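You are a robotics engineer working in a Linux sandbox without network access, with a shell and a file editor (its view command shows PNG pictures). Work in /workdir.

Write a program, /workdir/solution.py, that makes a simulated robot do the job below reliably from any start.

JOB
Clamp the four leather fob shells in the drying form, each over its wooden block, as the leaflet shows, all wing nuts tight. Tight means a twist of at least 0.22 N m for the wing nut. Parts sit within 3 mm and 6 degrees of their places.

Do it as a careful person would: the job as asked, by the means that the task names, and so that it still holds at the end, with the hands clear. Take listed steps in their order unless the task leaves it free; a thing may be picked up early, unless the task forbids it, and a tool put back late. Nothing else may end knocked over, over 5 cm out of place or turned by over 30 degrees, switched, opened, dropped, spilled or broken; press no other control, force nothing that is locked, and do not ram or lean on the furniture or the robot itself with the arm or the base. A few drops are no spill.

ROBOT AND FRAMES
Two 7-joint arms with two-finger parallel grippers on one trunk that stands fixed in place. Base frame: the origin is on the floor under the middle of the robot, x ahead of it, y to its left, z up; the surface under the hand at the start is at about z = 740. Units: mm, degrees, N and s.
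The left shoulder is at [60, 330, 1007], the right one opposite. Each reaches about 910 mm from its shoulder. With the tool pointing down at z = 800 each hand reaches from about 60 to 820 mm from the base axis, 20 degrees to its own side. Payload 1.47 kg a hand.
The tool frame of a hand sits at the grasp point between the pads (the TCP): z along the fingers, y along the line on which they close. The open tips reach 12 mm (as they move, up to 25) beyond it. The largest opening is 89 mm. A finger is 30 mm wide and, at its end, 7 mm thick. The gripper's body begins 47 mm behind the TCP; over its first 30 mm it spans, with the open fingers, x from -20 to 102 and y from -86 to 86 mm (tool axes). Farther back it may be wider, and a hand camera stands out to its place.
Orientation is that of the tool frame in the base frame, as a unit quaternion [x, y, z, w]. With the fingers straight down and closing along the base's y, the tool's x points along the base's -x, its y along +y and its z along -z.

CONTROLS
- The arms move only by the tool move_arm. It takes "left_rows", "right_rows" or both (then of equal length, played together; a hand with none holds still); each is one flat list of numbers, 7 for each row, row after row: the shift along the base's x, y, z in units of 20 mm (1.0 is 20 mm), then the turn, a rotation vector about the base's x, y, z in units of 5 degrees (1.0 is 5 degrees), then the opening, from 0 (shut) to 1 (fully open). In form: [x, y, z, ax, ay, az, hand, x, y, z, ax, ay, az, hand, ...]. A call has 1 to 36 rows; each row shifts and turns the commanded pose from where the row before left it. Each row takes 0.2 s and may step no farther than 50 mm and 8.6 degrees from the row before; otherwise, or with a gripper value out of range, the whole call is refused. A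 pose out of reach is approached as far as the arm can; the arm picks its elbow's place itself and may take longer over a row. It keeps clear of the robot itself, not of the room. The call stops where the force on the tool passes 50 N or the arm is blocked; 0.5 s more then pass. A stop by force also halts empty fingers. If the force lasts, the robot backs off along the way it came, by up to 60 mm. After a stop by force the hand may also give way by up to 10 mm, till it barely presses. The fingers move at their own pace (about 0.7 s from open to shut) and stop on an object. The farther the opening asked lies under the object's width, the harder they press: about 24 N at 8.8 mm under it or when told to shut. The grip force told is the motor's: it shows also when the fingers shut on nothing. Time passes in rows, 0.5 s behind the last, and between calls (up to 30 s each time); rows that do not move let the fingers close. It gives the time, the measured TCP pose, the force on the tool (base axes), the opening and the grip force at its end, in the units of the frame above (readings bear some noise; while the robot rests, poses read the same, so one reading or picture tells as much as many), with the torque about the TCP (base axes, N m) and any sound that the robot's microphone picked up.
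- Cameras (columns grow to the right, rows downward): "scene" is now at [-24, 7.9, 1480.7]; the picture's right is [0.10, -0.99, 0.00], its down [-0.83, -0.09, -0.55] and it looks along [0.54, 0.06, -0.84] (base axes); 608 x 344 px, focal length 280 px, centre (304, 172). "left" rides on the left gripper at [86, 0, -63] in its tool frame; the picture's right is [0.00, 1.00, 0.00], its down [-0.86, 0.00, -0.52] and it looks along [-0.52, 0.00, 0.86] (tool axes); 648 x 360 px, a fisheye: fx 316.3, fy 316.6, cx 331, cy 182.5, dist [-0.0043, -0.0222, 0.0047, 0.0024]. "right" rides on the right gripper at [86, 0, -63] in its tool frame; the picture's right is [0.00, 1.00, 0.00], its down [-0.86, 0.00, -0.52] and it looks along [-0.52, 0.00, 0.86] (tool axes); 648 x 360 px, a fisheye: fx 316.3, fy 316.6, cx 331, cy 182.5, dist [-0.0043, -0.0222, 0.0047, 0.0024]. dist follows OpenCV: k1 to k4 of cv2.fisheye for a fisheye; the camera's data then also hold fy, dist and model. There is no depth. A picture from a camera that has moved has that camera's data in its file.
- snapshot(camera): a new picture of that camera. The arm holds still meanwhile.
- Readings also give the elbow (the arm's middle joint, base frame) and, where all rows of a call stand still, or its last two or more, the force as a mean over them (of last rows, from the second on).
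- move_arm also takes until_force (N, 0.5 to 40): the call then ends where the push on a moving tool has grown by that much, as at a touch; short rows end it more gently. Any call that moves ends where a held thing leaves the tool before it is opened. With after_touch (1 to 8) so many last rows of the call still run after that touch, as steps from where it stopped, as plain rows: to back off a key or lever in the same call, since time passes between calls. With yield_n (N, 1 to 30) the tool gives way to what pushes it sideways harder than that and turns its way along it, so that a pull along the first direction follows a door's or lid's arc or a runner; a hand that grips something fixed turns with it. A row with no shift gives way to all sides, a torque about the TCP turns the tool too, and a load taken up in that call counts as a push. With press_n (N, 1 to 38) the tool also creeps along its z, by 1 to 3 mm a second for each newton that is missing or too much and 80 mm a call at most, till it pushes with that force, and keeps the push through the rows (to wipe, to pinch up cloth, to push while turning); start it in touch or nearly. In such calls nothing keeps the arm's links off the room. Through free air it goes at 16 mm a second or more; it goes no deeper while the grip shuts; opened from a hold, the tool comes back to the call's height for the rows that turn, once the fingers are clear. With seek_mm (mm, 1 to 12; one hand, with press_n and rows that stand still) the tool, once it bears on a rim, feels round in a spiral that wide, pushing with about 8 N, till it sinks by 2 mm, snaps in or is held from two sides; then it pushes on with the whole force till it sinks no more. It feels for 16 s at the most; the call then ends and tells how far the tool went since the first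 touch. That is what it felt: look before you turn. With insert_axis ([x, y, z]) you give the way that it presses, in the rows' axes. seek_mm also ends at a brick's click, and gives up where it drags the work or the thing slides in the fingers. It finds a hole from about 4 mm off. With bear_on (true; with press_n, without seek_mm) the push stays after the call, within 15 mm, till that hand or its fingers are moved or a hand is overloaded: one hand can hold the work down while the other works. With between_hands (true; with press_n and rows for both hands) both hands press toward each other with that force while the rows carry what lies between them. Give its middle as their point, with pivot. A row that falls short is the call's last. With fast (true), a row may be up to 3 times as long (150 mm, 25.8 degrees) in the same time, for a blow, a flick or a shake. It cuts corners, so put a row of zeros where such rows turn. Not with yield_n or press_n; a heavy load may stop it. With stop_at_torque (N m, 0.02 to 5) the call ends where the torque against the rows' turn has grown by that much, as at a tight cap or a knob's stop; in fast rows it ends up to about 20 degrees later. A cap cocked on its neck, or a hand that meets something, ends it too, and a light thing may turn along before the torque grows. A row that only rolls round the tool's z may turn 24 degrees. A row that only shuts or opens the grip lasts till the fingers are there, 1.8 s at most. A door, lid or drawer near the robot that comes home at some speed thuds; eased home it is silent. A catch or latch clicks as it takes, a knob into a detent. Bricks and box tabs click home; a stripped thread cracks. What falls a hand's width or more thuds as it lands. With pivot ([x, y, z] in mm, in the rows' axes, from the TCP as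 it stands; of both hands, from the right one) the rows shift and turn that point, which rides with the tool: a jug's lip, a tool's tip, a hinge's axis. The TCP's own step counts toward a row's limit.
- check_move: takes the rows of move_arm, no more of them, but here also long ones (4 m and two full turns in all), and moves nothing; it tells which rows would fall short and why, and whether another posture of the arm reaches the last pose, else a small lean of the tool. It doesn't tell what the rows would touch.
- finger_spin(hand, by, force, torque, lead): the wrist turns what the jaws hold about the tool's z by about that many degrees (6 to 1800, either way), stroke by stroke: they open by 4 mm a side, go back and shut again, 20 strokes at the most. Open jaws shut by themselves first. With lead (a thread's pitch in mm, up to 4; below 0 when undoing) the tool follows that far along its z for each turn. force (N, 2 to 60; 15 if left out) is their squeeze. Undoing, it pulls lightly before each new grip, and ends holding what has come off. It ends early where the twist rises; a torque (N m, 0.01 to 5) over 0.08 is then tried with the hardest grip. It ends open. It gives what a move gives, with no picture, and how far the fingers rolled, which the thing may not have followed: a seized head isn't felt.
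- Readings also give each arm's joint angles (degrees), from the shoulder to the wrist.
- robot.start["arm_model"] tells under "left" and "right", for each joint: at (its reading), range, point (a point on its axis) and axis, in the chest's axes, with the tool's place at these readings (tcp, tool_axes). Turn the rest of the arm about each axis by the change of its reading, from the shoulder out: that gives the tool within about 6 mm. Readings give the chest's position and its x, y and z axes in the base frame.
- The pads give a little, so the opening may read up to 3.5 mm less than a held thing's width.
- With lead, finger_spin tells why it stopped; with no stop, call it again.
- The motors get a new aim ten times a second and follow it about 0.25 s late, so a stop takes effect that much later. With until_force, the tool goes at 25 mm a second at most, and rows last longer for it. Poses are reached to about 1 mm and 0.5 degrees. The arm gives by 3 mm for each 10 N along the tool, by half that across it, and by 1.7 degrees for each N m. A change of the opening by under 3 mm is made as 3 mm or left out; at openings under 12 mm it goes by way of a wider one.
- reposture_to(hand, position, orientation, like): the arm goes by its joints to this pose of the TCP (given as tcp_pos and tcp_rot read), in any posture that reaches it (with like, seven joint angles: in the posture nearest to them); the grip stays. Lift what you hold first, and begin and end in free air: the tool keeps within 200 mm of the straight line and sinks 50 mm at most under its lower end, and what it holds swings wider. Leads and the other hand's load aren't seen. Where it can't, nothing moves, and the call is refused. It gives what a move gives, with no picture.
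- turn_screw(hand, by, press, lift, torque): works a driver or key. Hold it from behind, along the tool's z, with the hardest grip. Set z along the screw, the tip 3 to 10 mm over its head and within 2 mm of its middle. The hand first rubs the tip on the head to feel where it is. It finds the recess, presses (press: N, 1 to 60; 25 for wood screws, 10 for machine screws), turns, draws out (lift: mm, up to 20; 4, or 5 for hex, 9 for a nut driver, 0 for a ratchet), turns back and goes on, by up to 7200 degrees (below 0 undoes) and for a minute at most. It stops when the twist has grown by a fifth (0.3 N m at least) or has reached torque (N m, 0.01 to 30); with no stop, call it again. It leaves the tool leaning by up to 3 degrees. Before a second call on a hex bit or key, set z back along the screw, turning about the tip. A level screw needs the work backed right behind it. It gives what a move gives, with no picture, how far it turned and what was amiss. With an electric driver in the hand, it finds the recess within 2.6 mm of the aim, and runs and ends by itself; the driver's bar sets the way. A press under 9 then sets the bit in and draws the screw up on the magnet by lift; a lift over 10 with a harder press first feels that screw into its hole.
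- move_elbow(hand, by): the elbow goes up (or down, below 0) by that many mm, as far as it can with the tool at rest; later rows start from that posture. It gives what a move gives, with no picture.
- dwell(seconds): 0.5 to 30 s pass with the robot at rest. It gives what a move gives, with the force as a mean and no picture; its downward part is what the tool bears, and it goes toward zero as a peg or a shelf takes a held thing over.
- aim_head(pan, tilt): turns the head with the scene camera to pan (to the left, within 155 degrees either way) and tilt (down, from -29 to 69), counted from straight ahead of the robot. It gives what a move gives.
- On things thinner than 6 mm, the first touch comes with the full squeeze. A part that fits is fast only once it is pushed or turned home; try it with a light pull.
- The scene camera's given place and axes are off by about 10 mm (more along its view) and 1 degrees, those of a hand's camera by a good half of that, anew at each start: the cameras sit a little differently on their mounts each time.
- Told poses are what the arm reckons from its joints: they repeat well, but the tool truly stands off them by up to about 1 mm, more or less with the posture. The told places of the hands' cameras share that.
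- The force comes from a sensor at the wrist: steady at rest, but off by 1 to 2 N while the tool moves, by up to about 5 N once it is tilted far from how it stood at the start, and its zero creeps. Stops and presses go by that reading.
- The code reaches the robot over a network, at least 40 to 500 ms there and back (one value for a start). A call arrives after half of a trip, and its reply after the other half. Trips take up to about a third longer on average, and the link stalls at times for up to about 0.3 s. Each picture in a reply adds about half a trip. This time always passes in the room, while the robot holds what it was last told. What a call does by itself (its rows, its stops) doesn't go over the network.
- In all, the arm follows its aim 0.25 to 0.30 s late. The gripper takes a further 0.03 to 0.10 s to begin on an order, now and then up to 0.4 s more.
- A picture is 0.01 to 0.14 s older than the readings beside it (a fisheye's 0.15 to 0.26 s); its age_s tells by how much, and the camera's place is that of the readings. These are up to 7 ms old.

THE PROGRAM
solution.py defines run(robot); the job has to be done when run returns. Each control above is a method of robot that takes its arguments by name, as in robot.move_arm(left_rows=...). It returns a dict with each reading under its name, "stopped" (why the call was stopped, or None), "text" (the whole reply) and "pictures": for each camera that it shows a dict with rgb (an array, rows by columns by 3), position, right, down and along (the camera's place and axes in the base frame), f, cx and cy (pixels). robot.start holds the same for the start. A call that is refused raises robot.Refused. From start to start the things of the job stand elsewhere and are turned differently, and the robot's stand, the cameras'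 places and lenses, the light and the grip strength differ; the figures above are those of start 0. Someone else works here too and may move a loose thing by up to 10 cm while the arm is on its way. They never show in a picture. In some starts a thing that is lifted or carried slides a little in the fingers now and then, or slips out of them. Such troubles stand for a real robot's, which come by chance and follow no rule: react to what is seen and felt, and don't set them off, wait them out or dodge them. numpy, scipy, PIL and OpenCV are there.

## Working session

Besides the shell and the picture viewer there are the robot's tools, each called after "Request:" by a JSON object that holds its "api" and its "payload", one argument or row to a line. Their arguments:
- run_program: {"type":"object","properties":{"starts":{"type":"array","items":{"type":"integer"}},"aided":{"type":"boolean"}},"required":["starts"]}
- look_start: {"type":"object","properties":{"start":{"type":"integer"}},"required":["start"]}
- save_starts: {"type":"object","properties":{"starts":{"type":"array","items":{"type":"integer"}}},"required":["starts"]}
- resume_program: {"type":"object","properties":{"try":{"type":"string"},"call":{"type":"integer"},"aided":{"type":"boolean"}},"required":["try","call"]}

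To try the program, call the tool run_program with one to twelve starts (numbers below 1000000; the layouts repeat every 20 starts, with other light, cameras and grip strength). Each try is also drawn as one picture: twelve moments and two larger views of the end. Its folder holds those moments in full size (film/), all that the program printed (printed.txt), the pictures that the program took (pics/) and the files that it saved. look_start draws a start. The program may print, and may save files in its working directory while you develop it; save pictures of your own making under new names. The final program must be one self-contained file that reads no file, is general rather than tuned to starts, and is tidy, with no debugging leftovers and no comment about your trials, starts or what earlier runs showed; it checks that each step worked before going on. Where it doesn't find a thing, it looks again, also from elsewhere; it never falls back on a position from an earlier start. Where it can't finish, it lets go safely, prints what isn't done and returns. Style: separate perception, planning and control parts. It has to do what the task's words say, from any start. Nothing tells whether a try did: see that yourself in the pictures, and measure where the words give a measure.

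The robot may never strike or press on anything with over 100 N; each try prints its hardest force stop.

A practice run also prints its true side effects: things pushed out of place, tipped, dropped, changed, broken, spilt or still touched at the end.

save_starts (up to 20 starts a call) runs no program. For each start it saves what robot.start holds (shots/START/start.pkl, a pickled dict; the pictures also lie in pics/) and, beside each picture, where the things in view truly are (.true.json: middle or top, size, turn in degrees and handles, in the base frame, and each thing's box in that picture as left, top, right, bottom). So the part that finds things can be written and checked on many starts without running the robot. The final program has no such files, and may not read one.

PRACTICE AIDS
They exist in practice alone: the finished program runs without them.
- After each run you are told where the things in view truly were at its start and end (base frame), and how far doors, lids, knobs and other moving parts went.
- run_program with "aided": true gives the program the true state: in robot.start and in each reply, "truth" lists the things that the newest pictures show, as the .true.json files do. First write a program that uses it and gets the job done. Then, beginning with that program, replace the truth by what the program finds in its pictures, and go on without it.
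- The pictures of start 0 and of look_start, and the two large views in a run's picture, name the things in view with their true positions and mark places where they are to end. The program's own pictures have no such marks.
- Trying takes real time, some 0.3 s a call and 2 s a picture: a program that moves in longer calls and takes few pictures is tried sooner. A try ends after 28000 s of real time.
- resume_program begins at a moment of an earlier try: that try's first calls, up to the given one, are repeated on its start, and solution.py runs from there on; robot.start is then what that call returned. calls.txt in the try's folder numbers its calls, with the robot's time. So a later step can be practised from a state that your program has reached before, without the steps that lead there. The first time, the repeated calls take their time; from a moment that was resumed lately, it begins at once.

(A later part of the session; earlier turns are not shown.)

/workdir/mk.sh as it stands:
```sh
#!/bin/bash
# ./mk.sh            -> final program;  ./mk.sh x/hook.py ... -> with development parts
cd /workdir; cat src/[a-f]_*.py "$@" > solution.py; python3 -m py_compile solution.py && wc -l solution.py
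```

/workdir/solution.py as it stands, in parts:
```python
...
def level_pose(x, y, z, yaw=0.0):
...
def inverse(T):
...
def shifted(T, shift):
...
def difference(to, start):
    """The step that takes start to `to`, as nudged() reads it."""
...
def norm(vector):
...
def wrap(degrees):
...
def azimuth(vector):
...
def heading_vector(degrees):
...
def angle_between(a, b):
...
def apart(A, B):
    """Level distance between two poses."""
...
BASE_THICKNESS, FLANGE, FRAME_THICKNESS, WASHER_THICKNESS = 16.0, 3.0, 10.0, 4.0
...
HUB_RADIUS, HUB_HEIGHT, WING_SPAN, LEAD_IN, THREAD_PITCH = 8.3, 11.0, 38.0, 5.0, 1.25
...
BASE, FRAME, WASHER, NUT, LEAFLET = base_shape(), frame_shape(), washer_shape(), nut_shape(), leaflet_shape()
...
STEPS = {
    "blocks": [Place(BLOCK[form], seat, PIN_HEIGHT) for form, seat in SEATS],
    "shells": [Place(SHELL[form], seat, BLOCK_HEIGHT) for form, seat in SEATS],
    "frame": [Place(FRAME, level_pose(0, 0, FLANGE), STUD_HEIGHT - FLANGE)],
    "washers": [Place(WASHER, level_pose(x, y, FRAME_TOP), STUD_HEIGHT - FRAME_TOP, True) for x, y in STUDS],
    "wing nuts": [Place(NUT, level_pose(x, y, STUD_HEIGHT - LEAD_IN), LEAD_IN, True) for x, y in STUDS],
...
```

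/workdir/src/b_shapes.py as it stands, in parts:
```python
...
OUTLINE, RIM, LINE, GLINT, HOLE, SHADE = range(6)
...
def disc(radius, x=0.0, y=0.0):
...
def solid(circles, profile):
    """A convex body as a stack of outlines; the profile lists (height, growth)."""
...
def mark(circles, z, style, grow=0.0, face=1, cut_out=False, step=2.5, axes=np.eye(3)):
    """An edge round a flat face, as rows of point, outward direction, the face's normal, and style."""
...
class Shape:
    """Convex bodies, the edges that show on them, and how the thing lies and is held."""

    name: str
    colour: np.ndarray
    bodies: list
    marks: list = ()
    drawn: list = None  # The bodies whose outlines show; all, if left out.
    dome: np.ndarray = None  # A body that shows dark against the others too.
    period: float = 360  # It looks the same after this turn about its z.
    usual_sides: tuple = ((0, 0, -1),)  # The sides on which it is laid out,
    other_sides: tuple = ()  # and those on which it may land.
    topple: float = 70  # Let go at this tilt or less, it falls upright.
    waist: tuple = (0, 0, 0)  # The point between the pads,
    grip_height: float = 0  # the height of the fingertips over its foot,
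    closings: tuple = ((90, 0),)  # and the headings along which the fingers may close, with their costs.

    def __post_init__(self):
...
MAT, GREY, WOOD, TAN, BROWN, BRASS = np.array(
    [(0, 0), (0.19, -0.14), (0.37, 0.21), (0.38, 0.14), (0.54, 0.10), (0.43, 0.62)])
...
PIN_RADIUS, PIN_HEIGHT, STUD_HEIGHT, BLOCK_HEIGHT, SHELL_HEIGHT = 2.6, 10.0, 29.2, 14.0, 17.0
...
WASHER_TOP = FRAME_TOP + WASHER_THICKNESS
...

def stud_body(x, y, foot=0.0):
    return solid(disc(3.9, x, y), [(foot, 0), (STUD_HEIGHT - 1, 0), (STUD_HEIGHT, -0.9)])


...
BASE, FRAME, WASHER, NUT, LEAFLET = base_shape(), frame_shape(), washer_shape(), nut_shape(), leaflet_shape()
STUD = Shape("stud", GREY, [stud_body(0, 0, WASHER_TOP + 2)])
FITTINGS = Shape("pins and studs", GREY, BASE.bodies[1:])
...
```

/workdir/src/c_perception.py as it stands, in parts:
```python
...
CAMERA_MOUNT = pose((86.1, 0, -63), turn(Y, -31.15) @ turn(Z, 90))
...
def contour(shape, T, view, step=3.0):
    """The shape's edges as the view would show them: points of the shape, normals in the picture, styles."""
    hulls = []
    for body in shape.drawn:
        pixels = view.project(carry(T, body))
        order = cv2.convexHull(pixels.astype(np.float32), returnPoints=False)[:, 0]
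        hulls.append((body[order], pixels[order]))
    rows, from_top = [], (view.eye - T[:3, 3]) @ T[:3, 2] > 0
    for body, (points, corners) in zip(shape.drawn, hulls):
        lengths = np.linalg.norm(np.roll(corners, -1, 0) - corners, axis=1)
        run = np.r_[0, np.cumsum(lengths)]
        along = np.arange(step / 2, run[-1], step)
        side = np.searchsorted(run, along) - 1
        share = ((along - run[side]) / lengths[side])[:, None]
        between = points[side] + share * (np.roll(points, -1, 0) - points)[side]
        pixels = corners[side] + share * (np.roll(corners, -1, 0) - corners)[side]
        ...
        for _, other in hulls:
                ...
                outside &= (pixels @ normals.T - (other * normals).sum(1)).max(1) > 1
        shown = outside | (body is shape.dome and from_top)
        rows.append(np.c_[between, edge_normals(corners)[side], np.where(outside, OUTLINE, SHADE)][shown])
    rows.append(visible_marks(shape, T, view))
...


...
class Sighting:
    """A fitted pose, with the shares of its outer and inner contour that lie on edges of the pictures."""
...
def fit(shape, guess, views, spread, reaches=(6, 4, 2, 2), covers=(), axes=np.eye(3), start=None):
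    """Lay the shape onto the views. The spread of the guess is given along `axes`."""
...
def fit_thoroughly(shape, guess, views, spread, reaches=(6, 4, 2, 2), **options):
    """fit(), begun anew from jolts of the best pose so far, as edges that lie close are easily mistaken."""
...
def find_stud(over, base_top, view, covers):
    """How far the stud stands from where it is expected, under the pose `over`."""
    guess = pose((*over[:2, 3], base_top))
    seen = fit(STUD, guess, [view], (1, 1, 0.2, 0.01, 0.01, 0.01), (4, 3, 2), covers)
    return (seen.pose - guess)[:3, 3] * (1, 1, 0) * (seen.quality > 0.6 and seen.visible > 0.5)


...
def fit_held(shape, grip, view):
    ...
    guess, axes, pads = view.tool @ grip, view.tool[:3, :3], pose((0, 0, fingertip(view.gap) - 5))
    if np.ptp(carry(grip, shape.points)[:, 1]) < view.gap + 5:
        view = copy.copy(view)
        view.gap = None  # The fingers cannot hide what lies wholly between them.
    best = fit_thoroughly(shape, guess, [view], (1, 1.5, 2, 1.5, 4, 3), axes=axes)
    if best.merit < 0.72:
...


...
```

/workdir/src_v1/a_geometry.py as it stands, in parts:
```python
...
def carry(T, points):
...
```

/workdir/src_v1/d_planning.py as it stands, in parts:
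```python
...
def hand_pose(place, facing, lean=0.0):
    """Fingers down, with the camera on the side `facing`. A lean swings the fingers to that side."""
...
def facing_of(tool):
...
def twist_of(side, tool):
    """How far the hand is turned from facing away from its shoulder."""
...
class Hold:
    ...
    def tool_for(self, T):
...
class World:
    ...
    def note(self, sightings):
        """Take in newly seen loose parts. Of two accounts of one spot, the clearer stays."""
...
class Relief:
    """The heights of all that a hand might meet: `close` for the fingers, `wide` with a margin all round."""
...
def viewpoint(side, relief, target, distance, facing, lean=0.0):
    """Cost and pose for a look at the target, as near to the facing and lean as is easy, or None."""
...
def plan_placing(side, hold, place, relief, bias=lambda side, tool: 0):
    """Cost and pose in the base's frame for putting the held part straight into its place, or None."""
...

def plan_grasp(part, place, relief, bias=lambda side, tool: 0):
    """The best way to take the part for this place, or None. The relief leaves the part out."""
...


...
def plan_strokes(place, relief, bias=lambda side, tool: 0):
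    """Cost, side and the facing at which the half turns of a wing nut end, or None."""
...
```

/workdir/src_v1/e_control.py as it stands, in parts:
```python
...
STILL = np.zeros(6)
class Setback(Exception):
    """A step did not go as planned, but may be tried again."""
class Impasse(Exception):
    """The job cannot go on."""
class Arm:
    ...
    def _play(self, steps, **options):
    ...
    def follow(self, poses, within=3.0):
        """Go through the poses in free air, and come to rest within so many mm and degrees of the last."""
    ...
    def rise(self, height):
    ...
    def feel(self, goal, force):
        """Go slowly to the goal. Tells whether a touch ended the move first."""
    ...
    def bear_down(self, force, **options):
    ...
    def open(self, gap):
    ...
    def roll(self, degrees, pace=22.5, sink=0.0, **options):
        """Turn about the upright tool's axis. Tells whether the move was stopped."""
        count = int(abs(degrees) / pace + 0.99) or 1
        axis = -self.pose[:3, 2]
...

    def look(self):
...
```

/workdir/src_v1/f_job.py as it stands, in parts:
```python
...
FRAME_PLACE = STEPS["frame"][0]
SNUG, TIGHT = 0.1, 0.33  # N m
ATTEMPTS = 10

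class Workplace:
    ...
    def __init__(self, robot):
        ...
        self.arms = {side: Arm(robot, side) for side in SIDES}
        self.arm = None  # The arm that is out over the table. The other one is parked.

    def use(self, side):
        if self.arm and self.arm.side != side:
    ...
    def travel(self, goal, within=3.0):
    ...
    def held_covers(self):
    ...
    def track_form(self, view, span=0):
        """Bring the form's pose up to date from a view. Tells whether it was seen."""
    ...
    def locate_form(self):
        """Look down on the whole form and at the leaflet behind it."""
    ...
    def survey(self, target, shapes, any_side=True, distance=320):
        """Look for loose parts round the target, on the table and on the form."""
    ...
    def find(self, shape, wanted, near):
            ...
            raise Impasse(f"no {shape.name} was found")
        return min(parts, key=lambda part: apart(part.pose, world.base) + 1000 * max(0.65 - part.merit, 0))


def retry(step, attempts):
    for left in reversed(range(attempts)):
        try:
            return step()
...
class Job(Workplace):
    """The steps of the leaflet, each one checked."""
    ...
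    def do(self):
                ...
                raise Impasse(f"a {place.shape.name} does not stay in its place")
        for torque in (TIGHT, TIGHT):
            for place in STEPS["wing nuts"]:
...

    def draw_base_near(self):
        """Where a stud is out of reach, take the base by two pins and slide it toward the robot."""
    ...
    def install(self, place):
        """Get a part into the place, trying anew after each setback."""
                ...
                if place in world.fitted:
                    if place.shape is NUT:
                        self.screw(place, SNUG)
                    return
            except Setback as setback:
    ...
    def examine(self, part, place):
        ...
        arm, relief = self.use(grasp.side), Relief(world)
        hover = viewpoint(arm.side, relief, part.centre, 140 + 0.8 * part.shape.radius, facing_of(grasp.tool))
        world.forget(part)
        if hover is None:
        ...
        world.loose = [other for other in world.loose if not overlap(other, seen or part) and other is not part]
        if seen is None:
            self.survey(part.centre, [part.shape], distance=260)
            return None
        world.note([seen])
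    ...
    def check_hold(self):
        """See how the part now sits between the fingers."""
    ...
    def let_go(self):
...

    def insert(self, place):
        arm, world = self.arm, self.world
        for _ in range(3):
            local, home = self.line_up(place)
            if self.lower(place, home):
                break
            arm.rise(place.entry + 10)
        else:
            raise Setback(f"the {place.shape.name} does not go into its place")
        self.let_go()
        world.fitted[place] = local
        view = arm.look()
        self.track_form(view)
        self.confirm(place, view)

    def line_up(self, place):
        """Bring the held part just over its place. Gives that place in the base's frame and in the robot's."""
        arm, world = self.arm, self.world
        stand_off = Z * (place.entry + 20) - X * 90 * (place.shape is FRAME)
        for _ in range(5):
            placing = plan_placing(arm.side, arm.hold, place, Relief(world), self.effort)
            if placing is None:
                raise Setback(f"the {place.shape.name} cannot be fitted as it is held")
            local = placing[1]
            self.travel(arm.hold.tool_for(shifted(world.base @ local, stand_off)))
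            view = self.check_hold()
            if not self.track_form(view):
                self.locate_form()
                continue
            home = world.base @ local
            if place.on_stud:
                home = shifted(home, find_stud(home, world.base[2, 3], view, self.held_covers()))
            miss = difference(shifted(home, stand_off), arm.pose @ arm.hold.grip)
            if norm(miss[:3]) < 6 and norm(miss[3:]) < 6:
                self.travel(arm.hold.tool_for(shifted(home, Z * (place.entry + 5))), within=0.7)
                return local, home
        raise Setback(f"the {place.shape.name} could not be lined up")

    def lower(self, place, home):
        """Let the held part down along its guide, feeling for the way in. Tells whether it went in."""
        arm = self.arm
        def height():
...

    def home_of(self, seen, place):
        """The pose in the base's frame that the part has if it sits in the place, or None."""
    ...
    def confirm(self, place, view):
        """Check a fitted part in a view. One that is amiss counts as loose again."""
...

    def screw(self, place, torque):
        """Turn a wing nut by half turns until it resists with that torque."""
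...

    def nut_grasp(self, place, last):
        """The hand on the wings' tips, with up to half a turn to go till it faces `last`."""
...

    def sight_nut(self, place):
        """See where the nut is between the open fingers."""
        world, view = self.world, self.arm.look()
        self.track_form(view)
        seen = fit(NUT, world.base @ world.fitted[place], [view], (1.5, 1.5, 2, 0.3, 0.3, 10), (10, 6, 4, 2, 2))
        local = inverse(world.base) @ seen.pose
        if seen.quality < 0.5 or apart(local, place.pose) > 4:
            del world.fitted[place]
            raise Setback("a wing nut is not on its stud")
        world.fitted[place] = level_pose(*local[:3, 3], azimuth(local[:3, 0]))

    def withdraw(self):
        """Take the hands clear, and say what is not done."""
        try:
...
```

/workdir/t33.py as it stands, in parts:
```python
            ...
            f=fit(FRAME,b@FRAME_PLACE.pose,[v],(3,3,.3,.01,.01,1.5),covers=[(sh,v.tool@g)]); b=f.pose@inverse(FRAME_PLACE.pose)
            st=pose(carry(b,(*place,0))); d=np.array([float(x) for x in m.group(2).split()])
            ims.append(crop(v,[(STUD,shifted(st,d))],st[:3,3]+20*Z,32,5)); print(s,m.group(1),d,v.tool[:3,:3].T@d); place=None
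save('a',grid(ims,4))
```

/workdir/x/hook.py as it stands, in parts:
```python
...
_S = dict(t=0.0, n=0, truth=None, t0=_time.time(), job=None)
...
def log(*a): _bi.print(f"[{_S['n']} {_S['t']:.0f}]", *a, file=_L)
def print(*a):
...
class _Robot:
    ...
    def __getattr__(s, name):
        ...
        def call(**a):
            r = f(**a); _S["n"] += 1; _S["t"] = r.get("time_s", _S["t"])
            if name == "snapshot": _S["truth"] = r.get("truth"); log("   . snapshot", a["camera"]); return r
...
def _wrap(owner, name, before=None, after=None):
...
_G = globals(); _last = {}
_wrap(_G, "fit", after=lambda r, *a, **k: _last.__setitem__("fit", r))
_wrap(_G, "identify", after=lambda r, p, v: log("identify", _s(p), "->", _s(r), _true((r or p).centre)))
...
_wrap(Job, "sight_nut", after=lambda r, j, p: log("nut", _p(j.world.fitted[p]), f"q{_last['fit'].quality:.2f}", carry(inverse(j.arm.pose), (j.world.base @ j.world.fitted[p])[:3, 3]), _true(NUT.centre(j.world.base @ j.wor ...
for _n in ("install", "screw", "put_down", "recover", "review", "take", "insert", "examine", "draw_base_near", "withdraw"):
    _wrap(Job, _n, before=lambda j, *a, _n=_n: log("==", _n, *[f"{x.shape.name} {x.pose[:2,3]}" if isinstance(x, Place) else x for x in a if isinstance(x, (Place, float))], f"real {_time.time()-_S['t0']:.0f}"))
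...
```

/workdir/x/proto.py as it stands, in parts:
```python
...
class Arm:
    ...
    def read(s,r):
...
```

```bash
cd /workdir; python3 - <<'EOF'
p='src/c_perception.py'; s=open(p).read()
s=s.replace('''    if np.ptp(carry(grip, shape.points)[:, 1]) < view.gap + 5:
        view = copy.copy(view)
        view.gap = None  # The fingers cannot hide what lies wholly between them.
''','')
s=s.replace('''        shown = outside | (body is shape.dome and from_top)
''','''        shown = (outside | (body is shape.dome and from_top)) & (between[:, 2] > shape.sunk_to)
''')
s=s.replace('''    seen = fit(STUD, guess, [view], (1, 1, 0.2, 0.01, 0.01, 0.01), (4, 3, 2), covers)
    return (seen.pose - guess)[:3, 3] * (1, 1, 0) * (seen.quality > 0.6 and seen.visible > 0.5)''','''    seen = fit_thoroughly(STUD, guess, [view], (0.7, 0.7, 0.1, 0.01, 0.01, 0.01), (3, 2, 2), covers=covers)
    return (seen.pose - guess)[:3, 3] * (1, 1, 0) * (seen.quality > 0.55 and seen.visible > 0.9)''')
open(p,'w').write(s)
p='src/b_shapes.py'; s=open(p).read()
s=s.replace('''    period: float = 360 ''','''    sunk_to: float = -np.inf  # No outline shows below this height.
    period: float = 360 ''')
s=s.replace("(STUD_HEIGHT - 1, 0), (STUD_HEIGHT, -0.9)])","(STUD_HEIGHT - 0.8, 0), (STUD_HEIGHT, -0.7)])")
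s=s.replace('''def stud_body(x, y, foot=0.0):
    return solid(disc(3.9, x, y), [(foot, 0),''','''def stud_body(x, y):
    return solid(disc(3.9, x, y), [(0, 0),''')
s=s.replace('''STUD = Shape("stud", GREY, [stud_body(0, 0, WASHER_TOP + 2)])''','''STUD = Shape("stud", GREY, [stud_body(0, 0)], [mark(disc(3.2), STUD_HEIGHT, OUTLINE, step=1.0)], sunk_to=WASHER_TOP + 2)''')
open(p,'w').write(s)
EOF
python3 - <<'EOF'
s=open('/workdir/t33.py').read()
s=s.replace("d=np.array([float(x) for x in m.group(2).split()])","d0=np.array([float(x) for x in m.group(2).split()]); q=fit_thoroughly(STUD,st,[v],(0.7, 0.7, 0.1, 0.01, 0.01, 0.01), (3, 2, 2),covers=[(sh,v.tool@g)]); d=(q.pose-st)[:3,3]")
s=s.replace("print(s,m.group(1),d,v.tool[:3,:3].T@d)","print(s,m.group(1),d0,d,'q%.2f v%.2f'%(q.quality,q.visible))")
open('/workdir/t33.py','w').write(s)
EOF
python3 t33.py
```

```text
0 217 [ 0.4 -0.5  0. ] [ 0.6  -0.33  0.  ] q0.65 v0.87
0 241 [ 0.4 -1.1 -0. ] [-0.13 -0.68 -0.01] q0.76 v0.87
0 270 [ 0.3 -1.1 -0. ] [ 0.16 -0.82 -0.02] q0.75 v0.89
0 293 [ 0.3 -1.  -0. ] [ 0.29 -0.95 -0.02] q0.73 v1.00
22 221 [0.6 0.5 0. ] [0.57 0.9  0.01] q0.79 v1.00
22 240 [0.5 1.1 0. ] [0.39 1.2  0.01] q0.87 v1.00
22 257 [0.6 0.7 0. ] [0.55 0.9  0.01] q0.76 v1.00
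22 274 [ 0.6  1.1 -0. ] [ 0.48  1.07 -0.02] q0.72 v0.84
25 223 [0.6 0.2 0. ] [ 0.48 -0.05  0.  ] q0.68 v0.84
25 241 [-0.2  0.4 -0. ] [ 0.19 -0.56  0.01] q0.84 v0.68
25 258 [ 0.7 -0.   0. ] [ 0.34  0.72 -0.01] q0.75 v0.59
27 234 [-0.4  0.2  0. ] [-0.52  0.47  0.01] q0.89 v1.00
27 274 [ 0.5 -0.3 -0. ] [-0.44  0.41  0.01] q0.82 v0.68
27 300 [ 1.4 -1.  -0. ] [-0.76  0.54  0.02] q0.93 v0.59
27 324 [-0.7 -0.2 -0. ] [-0.52  0.79  0.01] q0.81 v0.84
```

View /workdir/v/a.png

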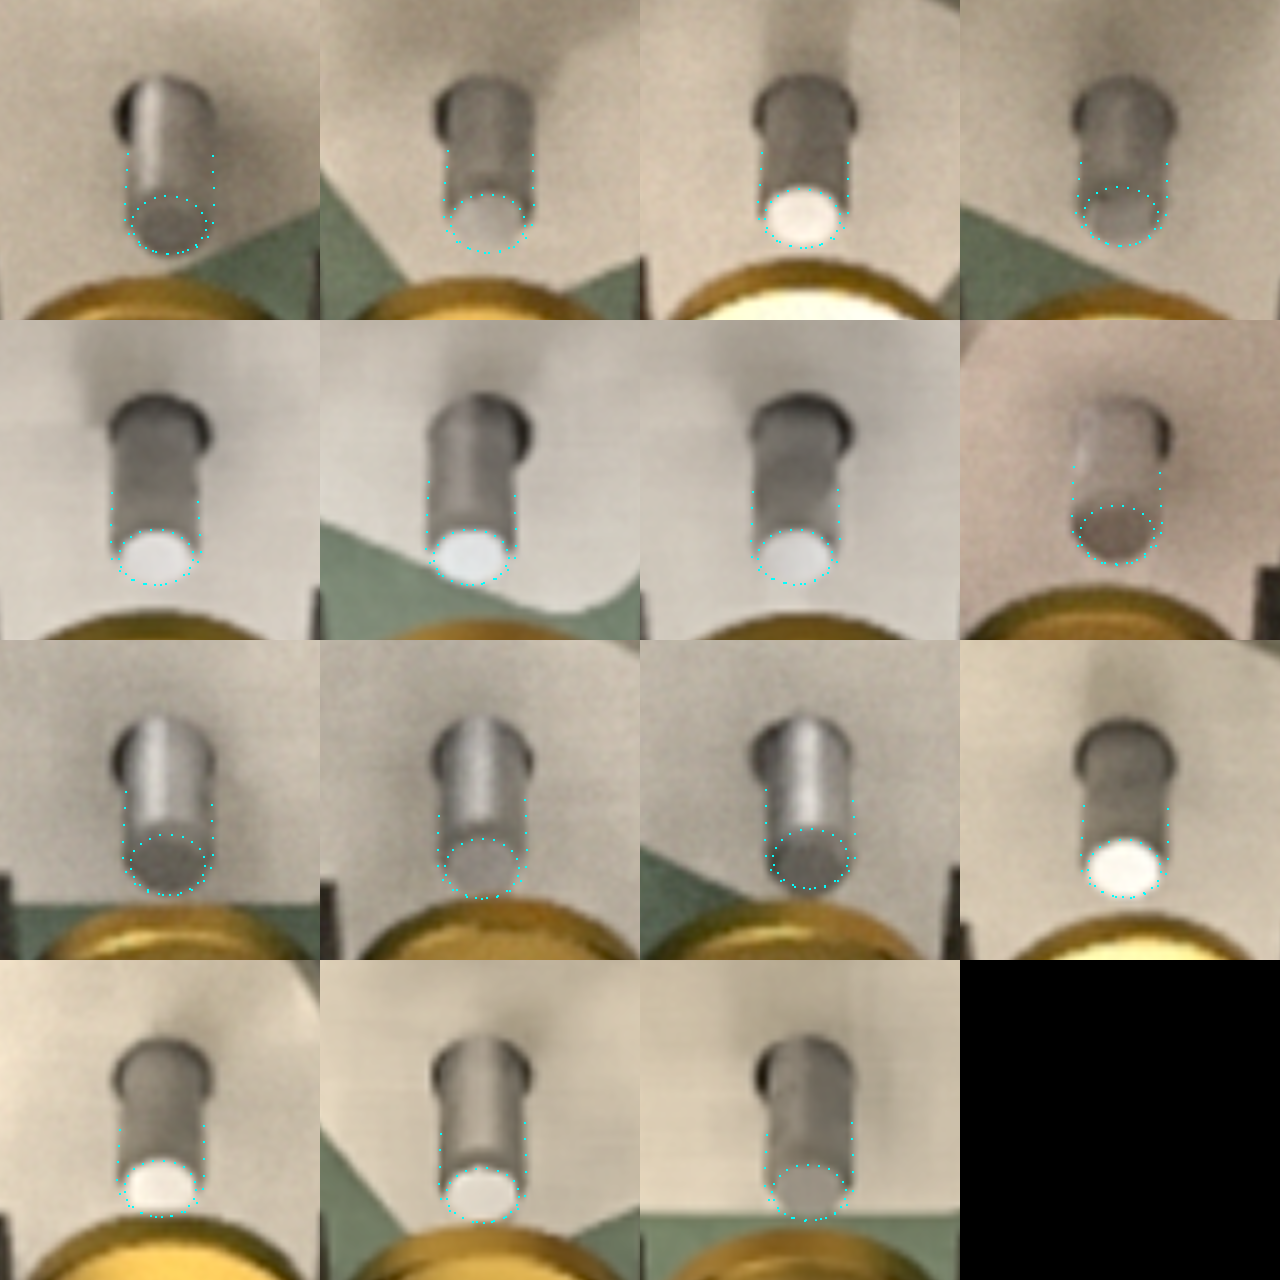

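```bash
cd /workdir; sed -i 's/seen.quality > 0.55 and seen.visible > 0.9/seen.quality > 0.55 and seen.visible > 0.55/' src/c_perception.py
python3 - <<'EOF'
p='src/f_job.py'; s=open(p).read()
def rep(a,b):
    global s
    assert s.count(a)==1,(s.count(a),a)
    s=s.replace(a,b)
def between(a,b,new):
    global s
    i=s.index(a); j=s.index(b,i); s=s[:i]+new+s[j:]
rep('''SNUG, TIGHT = 0.1, 0.33  # N m
''','''SNUG, TIGHT = 0.12, 0.33  # N m
SLACK = 0.8  # Left under each wing nut until all four are on, since one alone would lever the frame up.
''')
rep('''        self.arm = None  # The arm that is out over the table. The other one is parked.
''','''        self.arm = None  # The arm that is out over the table. The other one is parked.
        self.doubts = []  # Points at which a close look found no part.
''')
rep('''        return min(parts, key=lambda part: apart(part.pose, world.base) + 1000 * max(0.65 - part.merit, 0))
''','''        return min(parts, key=lambda part: apart(part.pose, world.base) + 1000 * max(0.65 - part.merit, 0)
                   + 200 * self.doubts_about(part))

    def doubts_about(self, part):
        return sum(norm((point - part.centre)[:2]) < 20 for point in self.doubts)
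''')
between('''        for torque in (TIGHT, TIGHT):''','''    def draw_base_near''','''        self.tighten()

''')
rep('''                    if place.shape is NUT:
                        self.screw(place, SNUG)
                    return''','''                    if place.shape is NUT and world.fitted[place][2, 3] > WASHER_TOP + 3 * SLACK:
                        self.screw(place, SNUG, WASHER_TOP + SLACK)
                    return''')
rep('''        hover = viewpoint(arm.side, relief, part.centre, 140 + 0.8 * part.shape.radius, facing_of(grasp.tool))
''','''        facing = facing_of(grasp.tool) + 70 * self.doubts_about(part)
        hover = viewpoint(arm.side, relief, part.centre, 140 + 0.8 * part.shape.radius, facing)
''')
rep('''        if seen is None:
            self.survey(''','''        if seen is None:
            self.doubts.append(part.centre)
            self.survey(''')
between('''    def insert(self, place):''','''    def home_of''','''    def insert(self, place):
        arm, world = self.arm, self.world
        for tries_left in (2, 1, 0):
            local, home = self.line_up(place)
            grip = arm.hold.grip
            if self.lower(place, home):
                break
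            arm.rise(place.entry + 10)
            if not tries_left or angle_between(grip[:3, 2], arm.hold.grip[:3, 2]) > 12:
                raise Setback(f"the {place.shape.name} does not go into its place")
        self.let_go()
        world.fitted[place] = local
        view = arm.look()
        self.track_form(view)
        self.confirm(place, view)

    def line_up(self, place):
        """Bring the held part just over its place. Gives that place in the base's frame and in the robot's."""
        arm, world = self.arm, self.world
        for _ in range(5):
            placing = plan_placing(arm.side, arm.hold, place, Relief(world), self.effort)
            if placing is None:
                raise Setback(f"the {place.shape.name} cannot be fitted as it is held")
            local = placing[1]
            offset = stand_off(place, arm.hold.tool_for(world.base @ local))
            self.travel(arm.hold.tool_for(shifted(world.base @ local, offset)))
            view = self.check_hold()
            if not self.track_form(view):
                self.locate_form()
                continue
            home = world.base @ local
            if place.on_stud:
                home = shifted(home, find_stud(home, world.base[2, 3], view, self.held_covers()))
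            miss = difference(shifted(home, offset), arm.pose @ arm.hold.grip)
            if norm(miss[:3]) < 6 and norm(miss[3:]) < 6:
                self.travel(arm.hold.tool_for(shifted(home, Z * (place.entry + 5))), within=0.7)
                return local, home
        raise Setback(f"the {place.shape.name} could not be lined up")

    def lower(self, place, home):
        """Let the held part down along its guide, feeling for the way in. Tells whether it went in."""
        arm, grip = self.arm, self.arm.hold.grip

        def height():
            return max((arm.pose @ held)[2, 3] for held in (grip, arm.hold.grip)) - home[2, 3]

        arm.feel(arm.hold.tool_for(shifted(home, -2 * Z)), 2.5)
        if height() > 1.5:
            arm.bear_down(4 if place.shape is WASHER else 6)
        if height() > place.entry - 2:
            arm.bear_down(6, seek_mm=3)
        self.check_hold()
        falls_home_from = place.entry - WASHER_THICKNESS if place.shape is WASHER else min(place.entry / 2, 6) + 0.3
        return height() < falls_home_from and apart(arm.pose @ arm.hold.grip, home) < 8

''')
between('''    def screw(self, place, torque):''','''    def nut_grasp''','''    def tighten(self):
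        """Tighten the wing nuts crosswise, round after round, until none of them gives any more."""
        for torque in (SNUG, TIGHT, TIGHT, TIGHT, TIGHT):
            turns = [retry(functools.partial(self.tighten_nut, place, torque), 4) for place in STEPS["wing nuts"]]
            if torque == TIGHT and max(turns) < 30 and self.tight_rounds():
                return

    def tight_rounds(self):
        self.rounds = getattr(self, "rounds", 0) + 1
        return self.rounds > 1

    def tighten_nut(self, place, torque):
        self.tight.discard(place)
        self.install(place)
        turned = self.screw(place, torque)
        if torque == TIGHT:
            self.tight.add(place)
        return turned

    def screw(self, place, torque, down_to=None):
        """Turn a wing nut by half turns, until it resists with that torque or is down to that height.

        Gives the angle by which the hand has turned it.
        """
        world = self.world
        plan = plan_strokes(place, Relief(world), self.effort)
        if plan is None:
            raise Impasse("a stud is out of reach")
        _, side, last = plan
        arm, total = self.use(side), 0.0
        arm.opening = WING_SPAN + 14
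        self.travel(shifted(self.nut_grasp(place, last), 14 * Z))
        try:
            if arm.feel(self.nut_grasp(place, last), 5):
                raise Setback("something is under the fingers")
            resisted = False
            for stroke in range(20 if down_to else 8):
                if stroke % 3 == 0 or resisted:
                    self.sight_nut(place)
                height = world.fitted[place][2, 3]
                to_go = (height - down_to) / THREAD_PITCH * 360 if down_to else 360
                if to_go < 40 or (resisted and height < WASHER_TOP + 2.5):
                    return total
                turned, resisted = self.stroke(place, last, to_go, torque, 22.5 if down_to else 5)
                total += turned
            raise Setback("a wing nut does not run down its thread")
        finally:
            self.let_go()

    def stroke(self, place, last, most, torque, pace):
        """Take the nut by its wings' tips and turn it on. Gives the angle, and whether the torque stopped it."""
        arm, tool = self.arm, self.nut_grasp(place, last)
        arm.roll(twist_of(arm.side, tool) - twist_of(arm.side, arm.pose))
        arm.follow([tool])
        arm.grip(WING_SPAN)
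        start = facing_of(arm.pose)
        angle = min((start - last - 10) % 360 + 10, most)
        resisted = arm.roll(-angle, pace, THREAD_PITCH * angle / 360, stop_at_torque=torque)
        turned = (start - facing_of(arm.pose) + 10) % 360 - 10
        self.world.fitted[place] = self.world.fitted[place] @ level_pose(0, 0, -THREAD_PITCH * turned / 360, -turned)
        arm.open(WING_SPAN + 14)
        return turned, resisted

''')
between('''    def sight_nut(self, place):''','''    def withdraw''','''    def sight_nut(self, place):
        """See where the nut is between the open fingers."""
        world, view = self.world, self.arm.look()
        self.track_form(view)
        guess = world.base @ world.fitted.pop(place)
        seen = fit_thoroughly(NUT, guess, [view], (1.5, 1.5, 2, 0.3, 0.3, 10), (10, 6, 4, 2, 2))
        local = inverse(world.base) @ seen.pose
        if seen.quality < 0.5 or apart(local, place.pose) > 4:
            world.note([Sighting(NUT, guess, 1.0, 1.0, 1.0)])
            raise Setback("a wing nut is not seen on its stud")
        world.fitted[place] = level_pose(*local[:3, 3], azimuth(local[:3, 0]))

''')
open(p,'w').write(s)

p='src/d_planning.py'; s=open(p).read()
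rep('''def plan_grasp(''','''def stand_off(place, tool):
    """From where a held part is lined up with its place, so that it hides little of what guides it."""
    behind = 12 * heading_vector(facing_of(tool)) if place.on_stud else 90 * X * (place.shape is FRAME)
    return Z * (place.entry + 20) - behind


def plan_grasp(''')
open(p,'w').write(s)

p='src/e_control.py'; s=open(p).read()
rep("count = int(abs(degrees) / pace + 0.99) or 1","count = int(np.clip(np.ceil(abs(degrees) / pace), 1, 36))")
open(p,'w').write(s)

p='x/hook.py'; s=open(p).read()
rep('''for _n in ("install", "screw",''','''_wrap(Job, "stroke", after=lambda r, *a: log("stroke %.0f %s" % r))
_wrap(Job, "screw", after=lambda r, *a: log("screwed %.0f" % r))
for _n in ("install", "screw", "tighten",''')
rep('''_wrap(_G, "fit", after''','''_wrap(_G, "fit_thoroughly", after=lambda r, *a, **k: _last.__setitem__("fit", r))
_wrap(_G, "fit", after''')
open(p,'w').write(s)
EOF
cat > x/curve.py <<'EOF'


# ---- experiment: static torque against angle on one tight nut ----
_tighten = Job.tighten
def _tighten2(j):
    _tighten(j); log("DONE tighten real", _time.time() - _S["t0"])
    place = STEPS["wing nuts"][3]; _, side, last = plan_strokes(place, Relief(j.world), j.effort)
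    arm = j.use(side); arm.opening = 52
    tool = j.nut_grasp(place, last - 45)
    j.travel(shifted(tool, 14 * Z)); arm.feel(tool, 5); j.sight_nut(place); arm.follow([j.nut_grasp(place, last - 45)]); arm.grip(38)
    f0, t0 = facing_of(arm.pose), arm.torque[2]
    def step(d):
        arm._play([np.r_[0, 0, 0, 0, 0, d], STILL, STILL]); log("CURVE %.1f %.2f gap %.1f" % (wrap(f0 - facing_of(arm.pose)), arm.torque[2] - t0, arm.gap)); return arm.torque[2] - t0
    for k in range(10): step(5)
    for k in range(25):
        if abs(step(-4)) > .42: break
    j.let_go()
Job.tighten = _tighten2
EOF
./mk.sh x/hook.py x/curve.py; python3 -m pyflakes solution.py 2>/dev/null | head
```

```text
2018 solution.py
```

```bash
cd /workdir; python3 - <<'EOF'
p='x/hook.py'; s=open(p).read()
s=s.replace('''            r = f(**a); _S["n"] += 1;''','''            if _time.time() - _S["t0"] > _S.get("limit", 9000): raise TimeoutError("development time limit")
            r = f(**a); _S["n"] += 1;''')
open(p,'w').write(s)
EOF
./mk.sh x/hook.py x/curve.py; python3 -c "
import ast,sys
exec(open('/workdir/lib.py').read()); print(stand_off(STEPS['washers'][0],hand_pose(0,90)),stand_off(STEPS['frame'][0],hand_pose(0,90)),stand_off(STEPS['blocks'][0],hand_pose(0,90)), carry(hand_pose(0,90),CAMERA_MOUNT[:3,3]))"
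```

```text
2019 solution.py
[ -0.  -12.   36.2] [-90.    0.   46.2] [ 0.  0. 30.] [ 0.  86.1 63. ]
```

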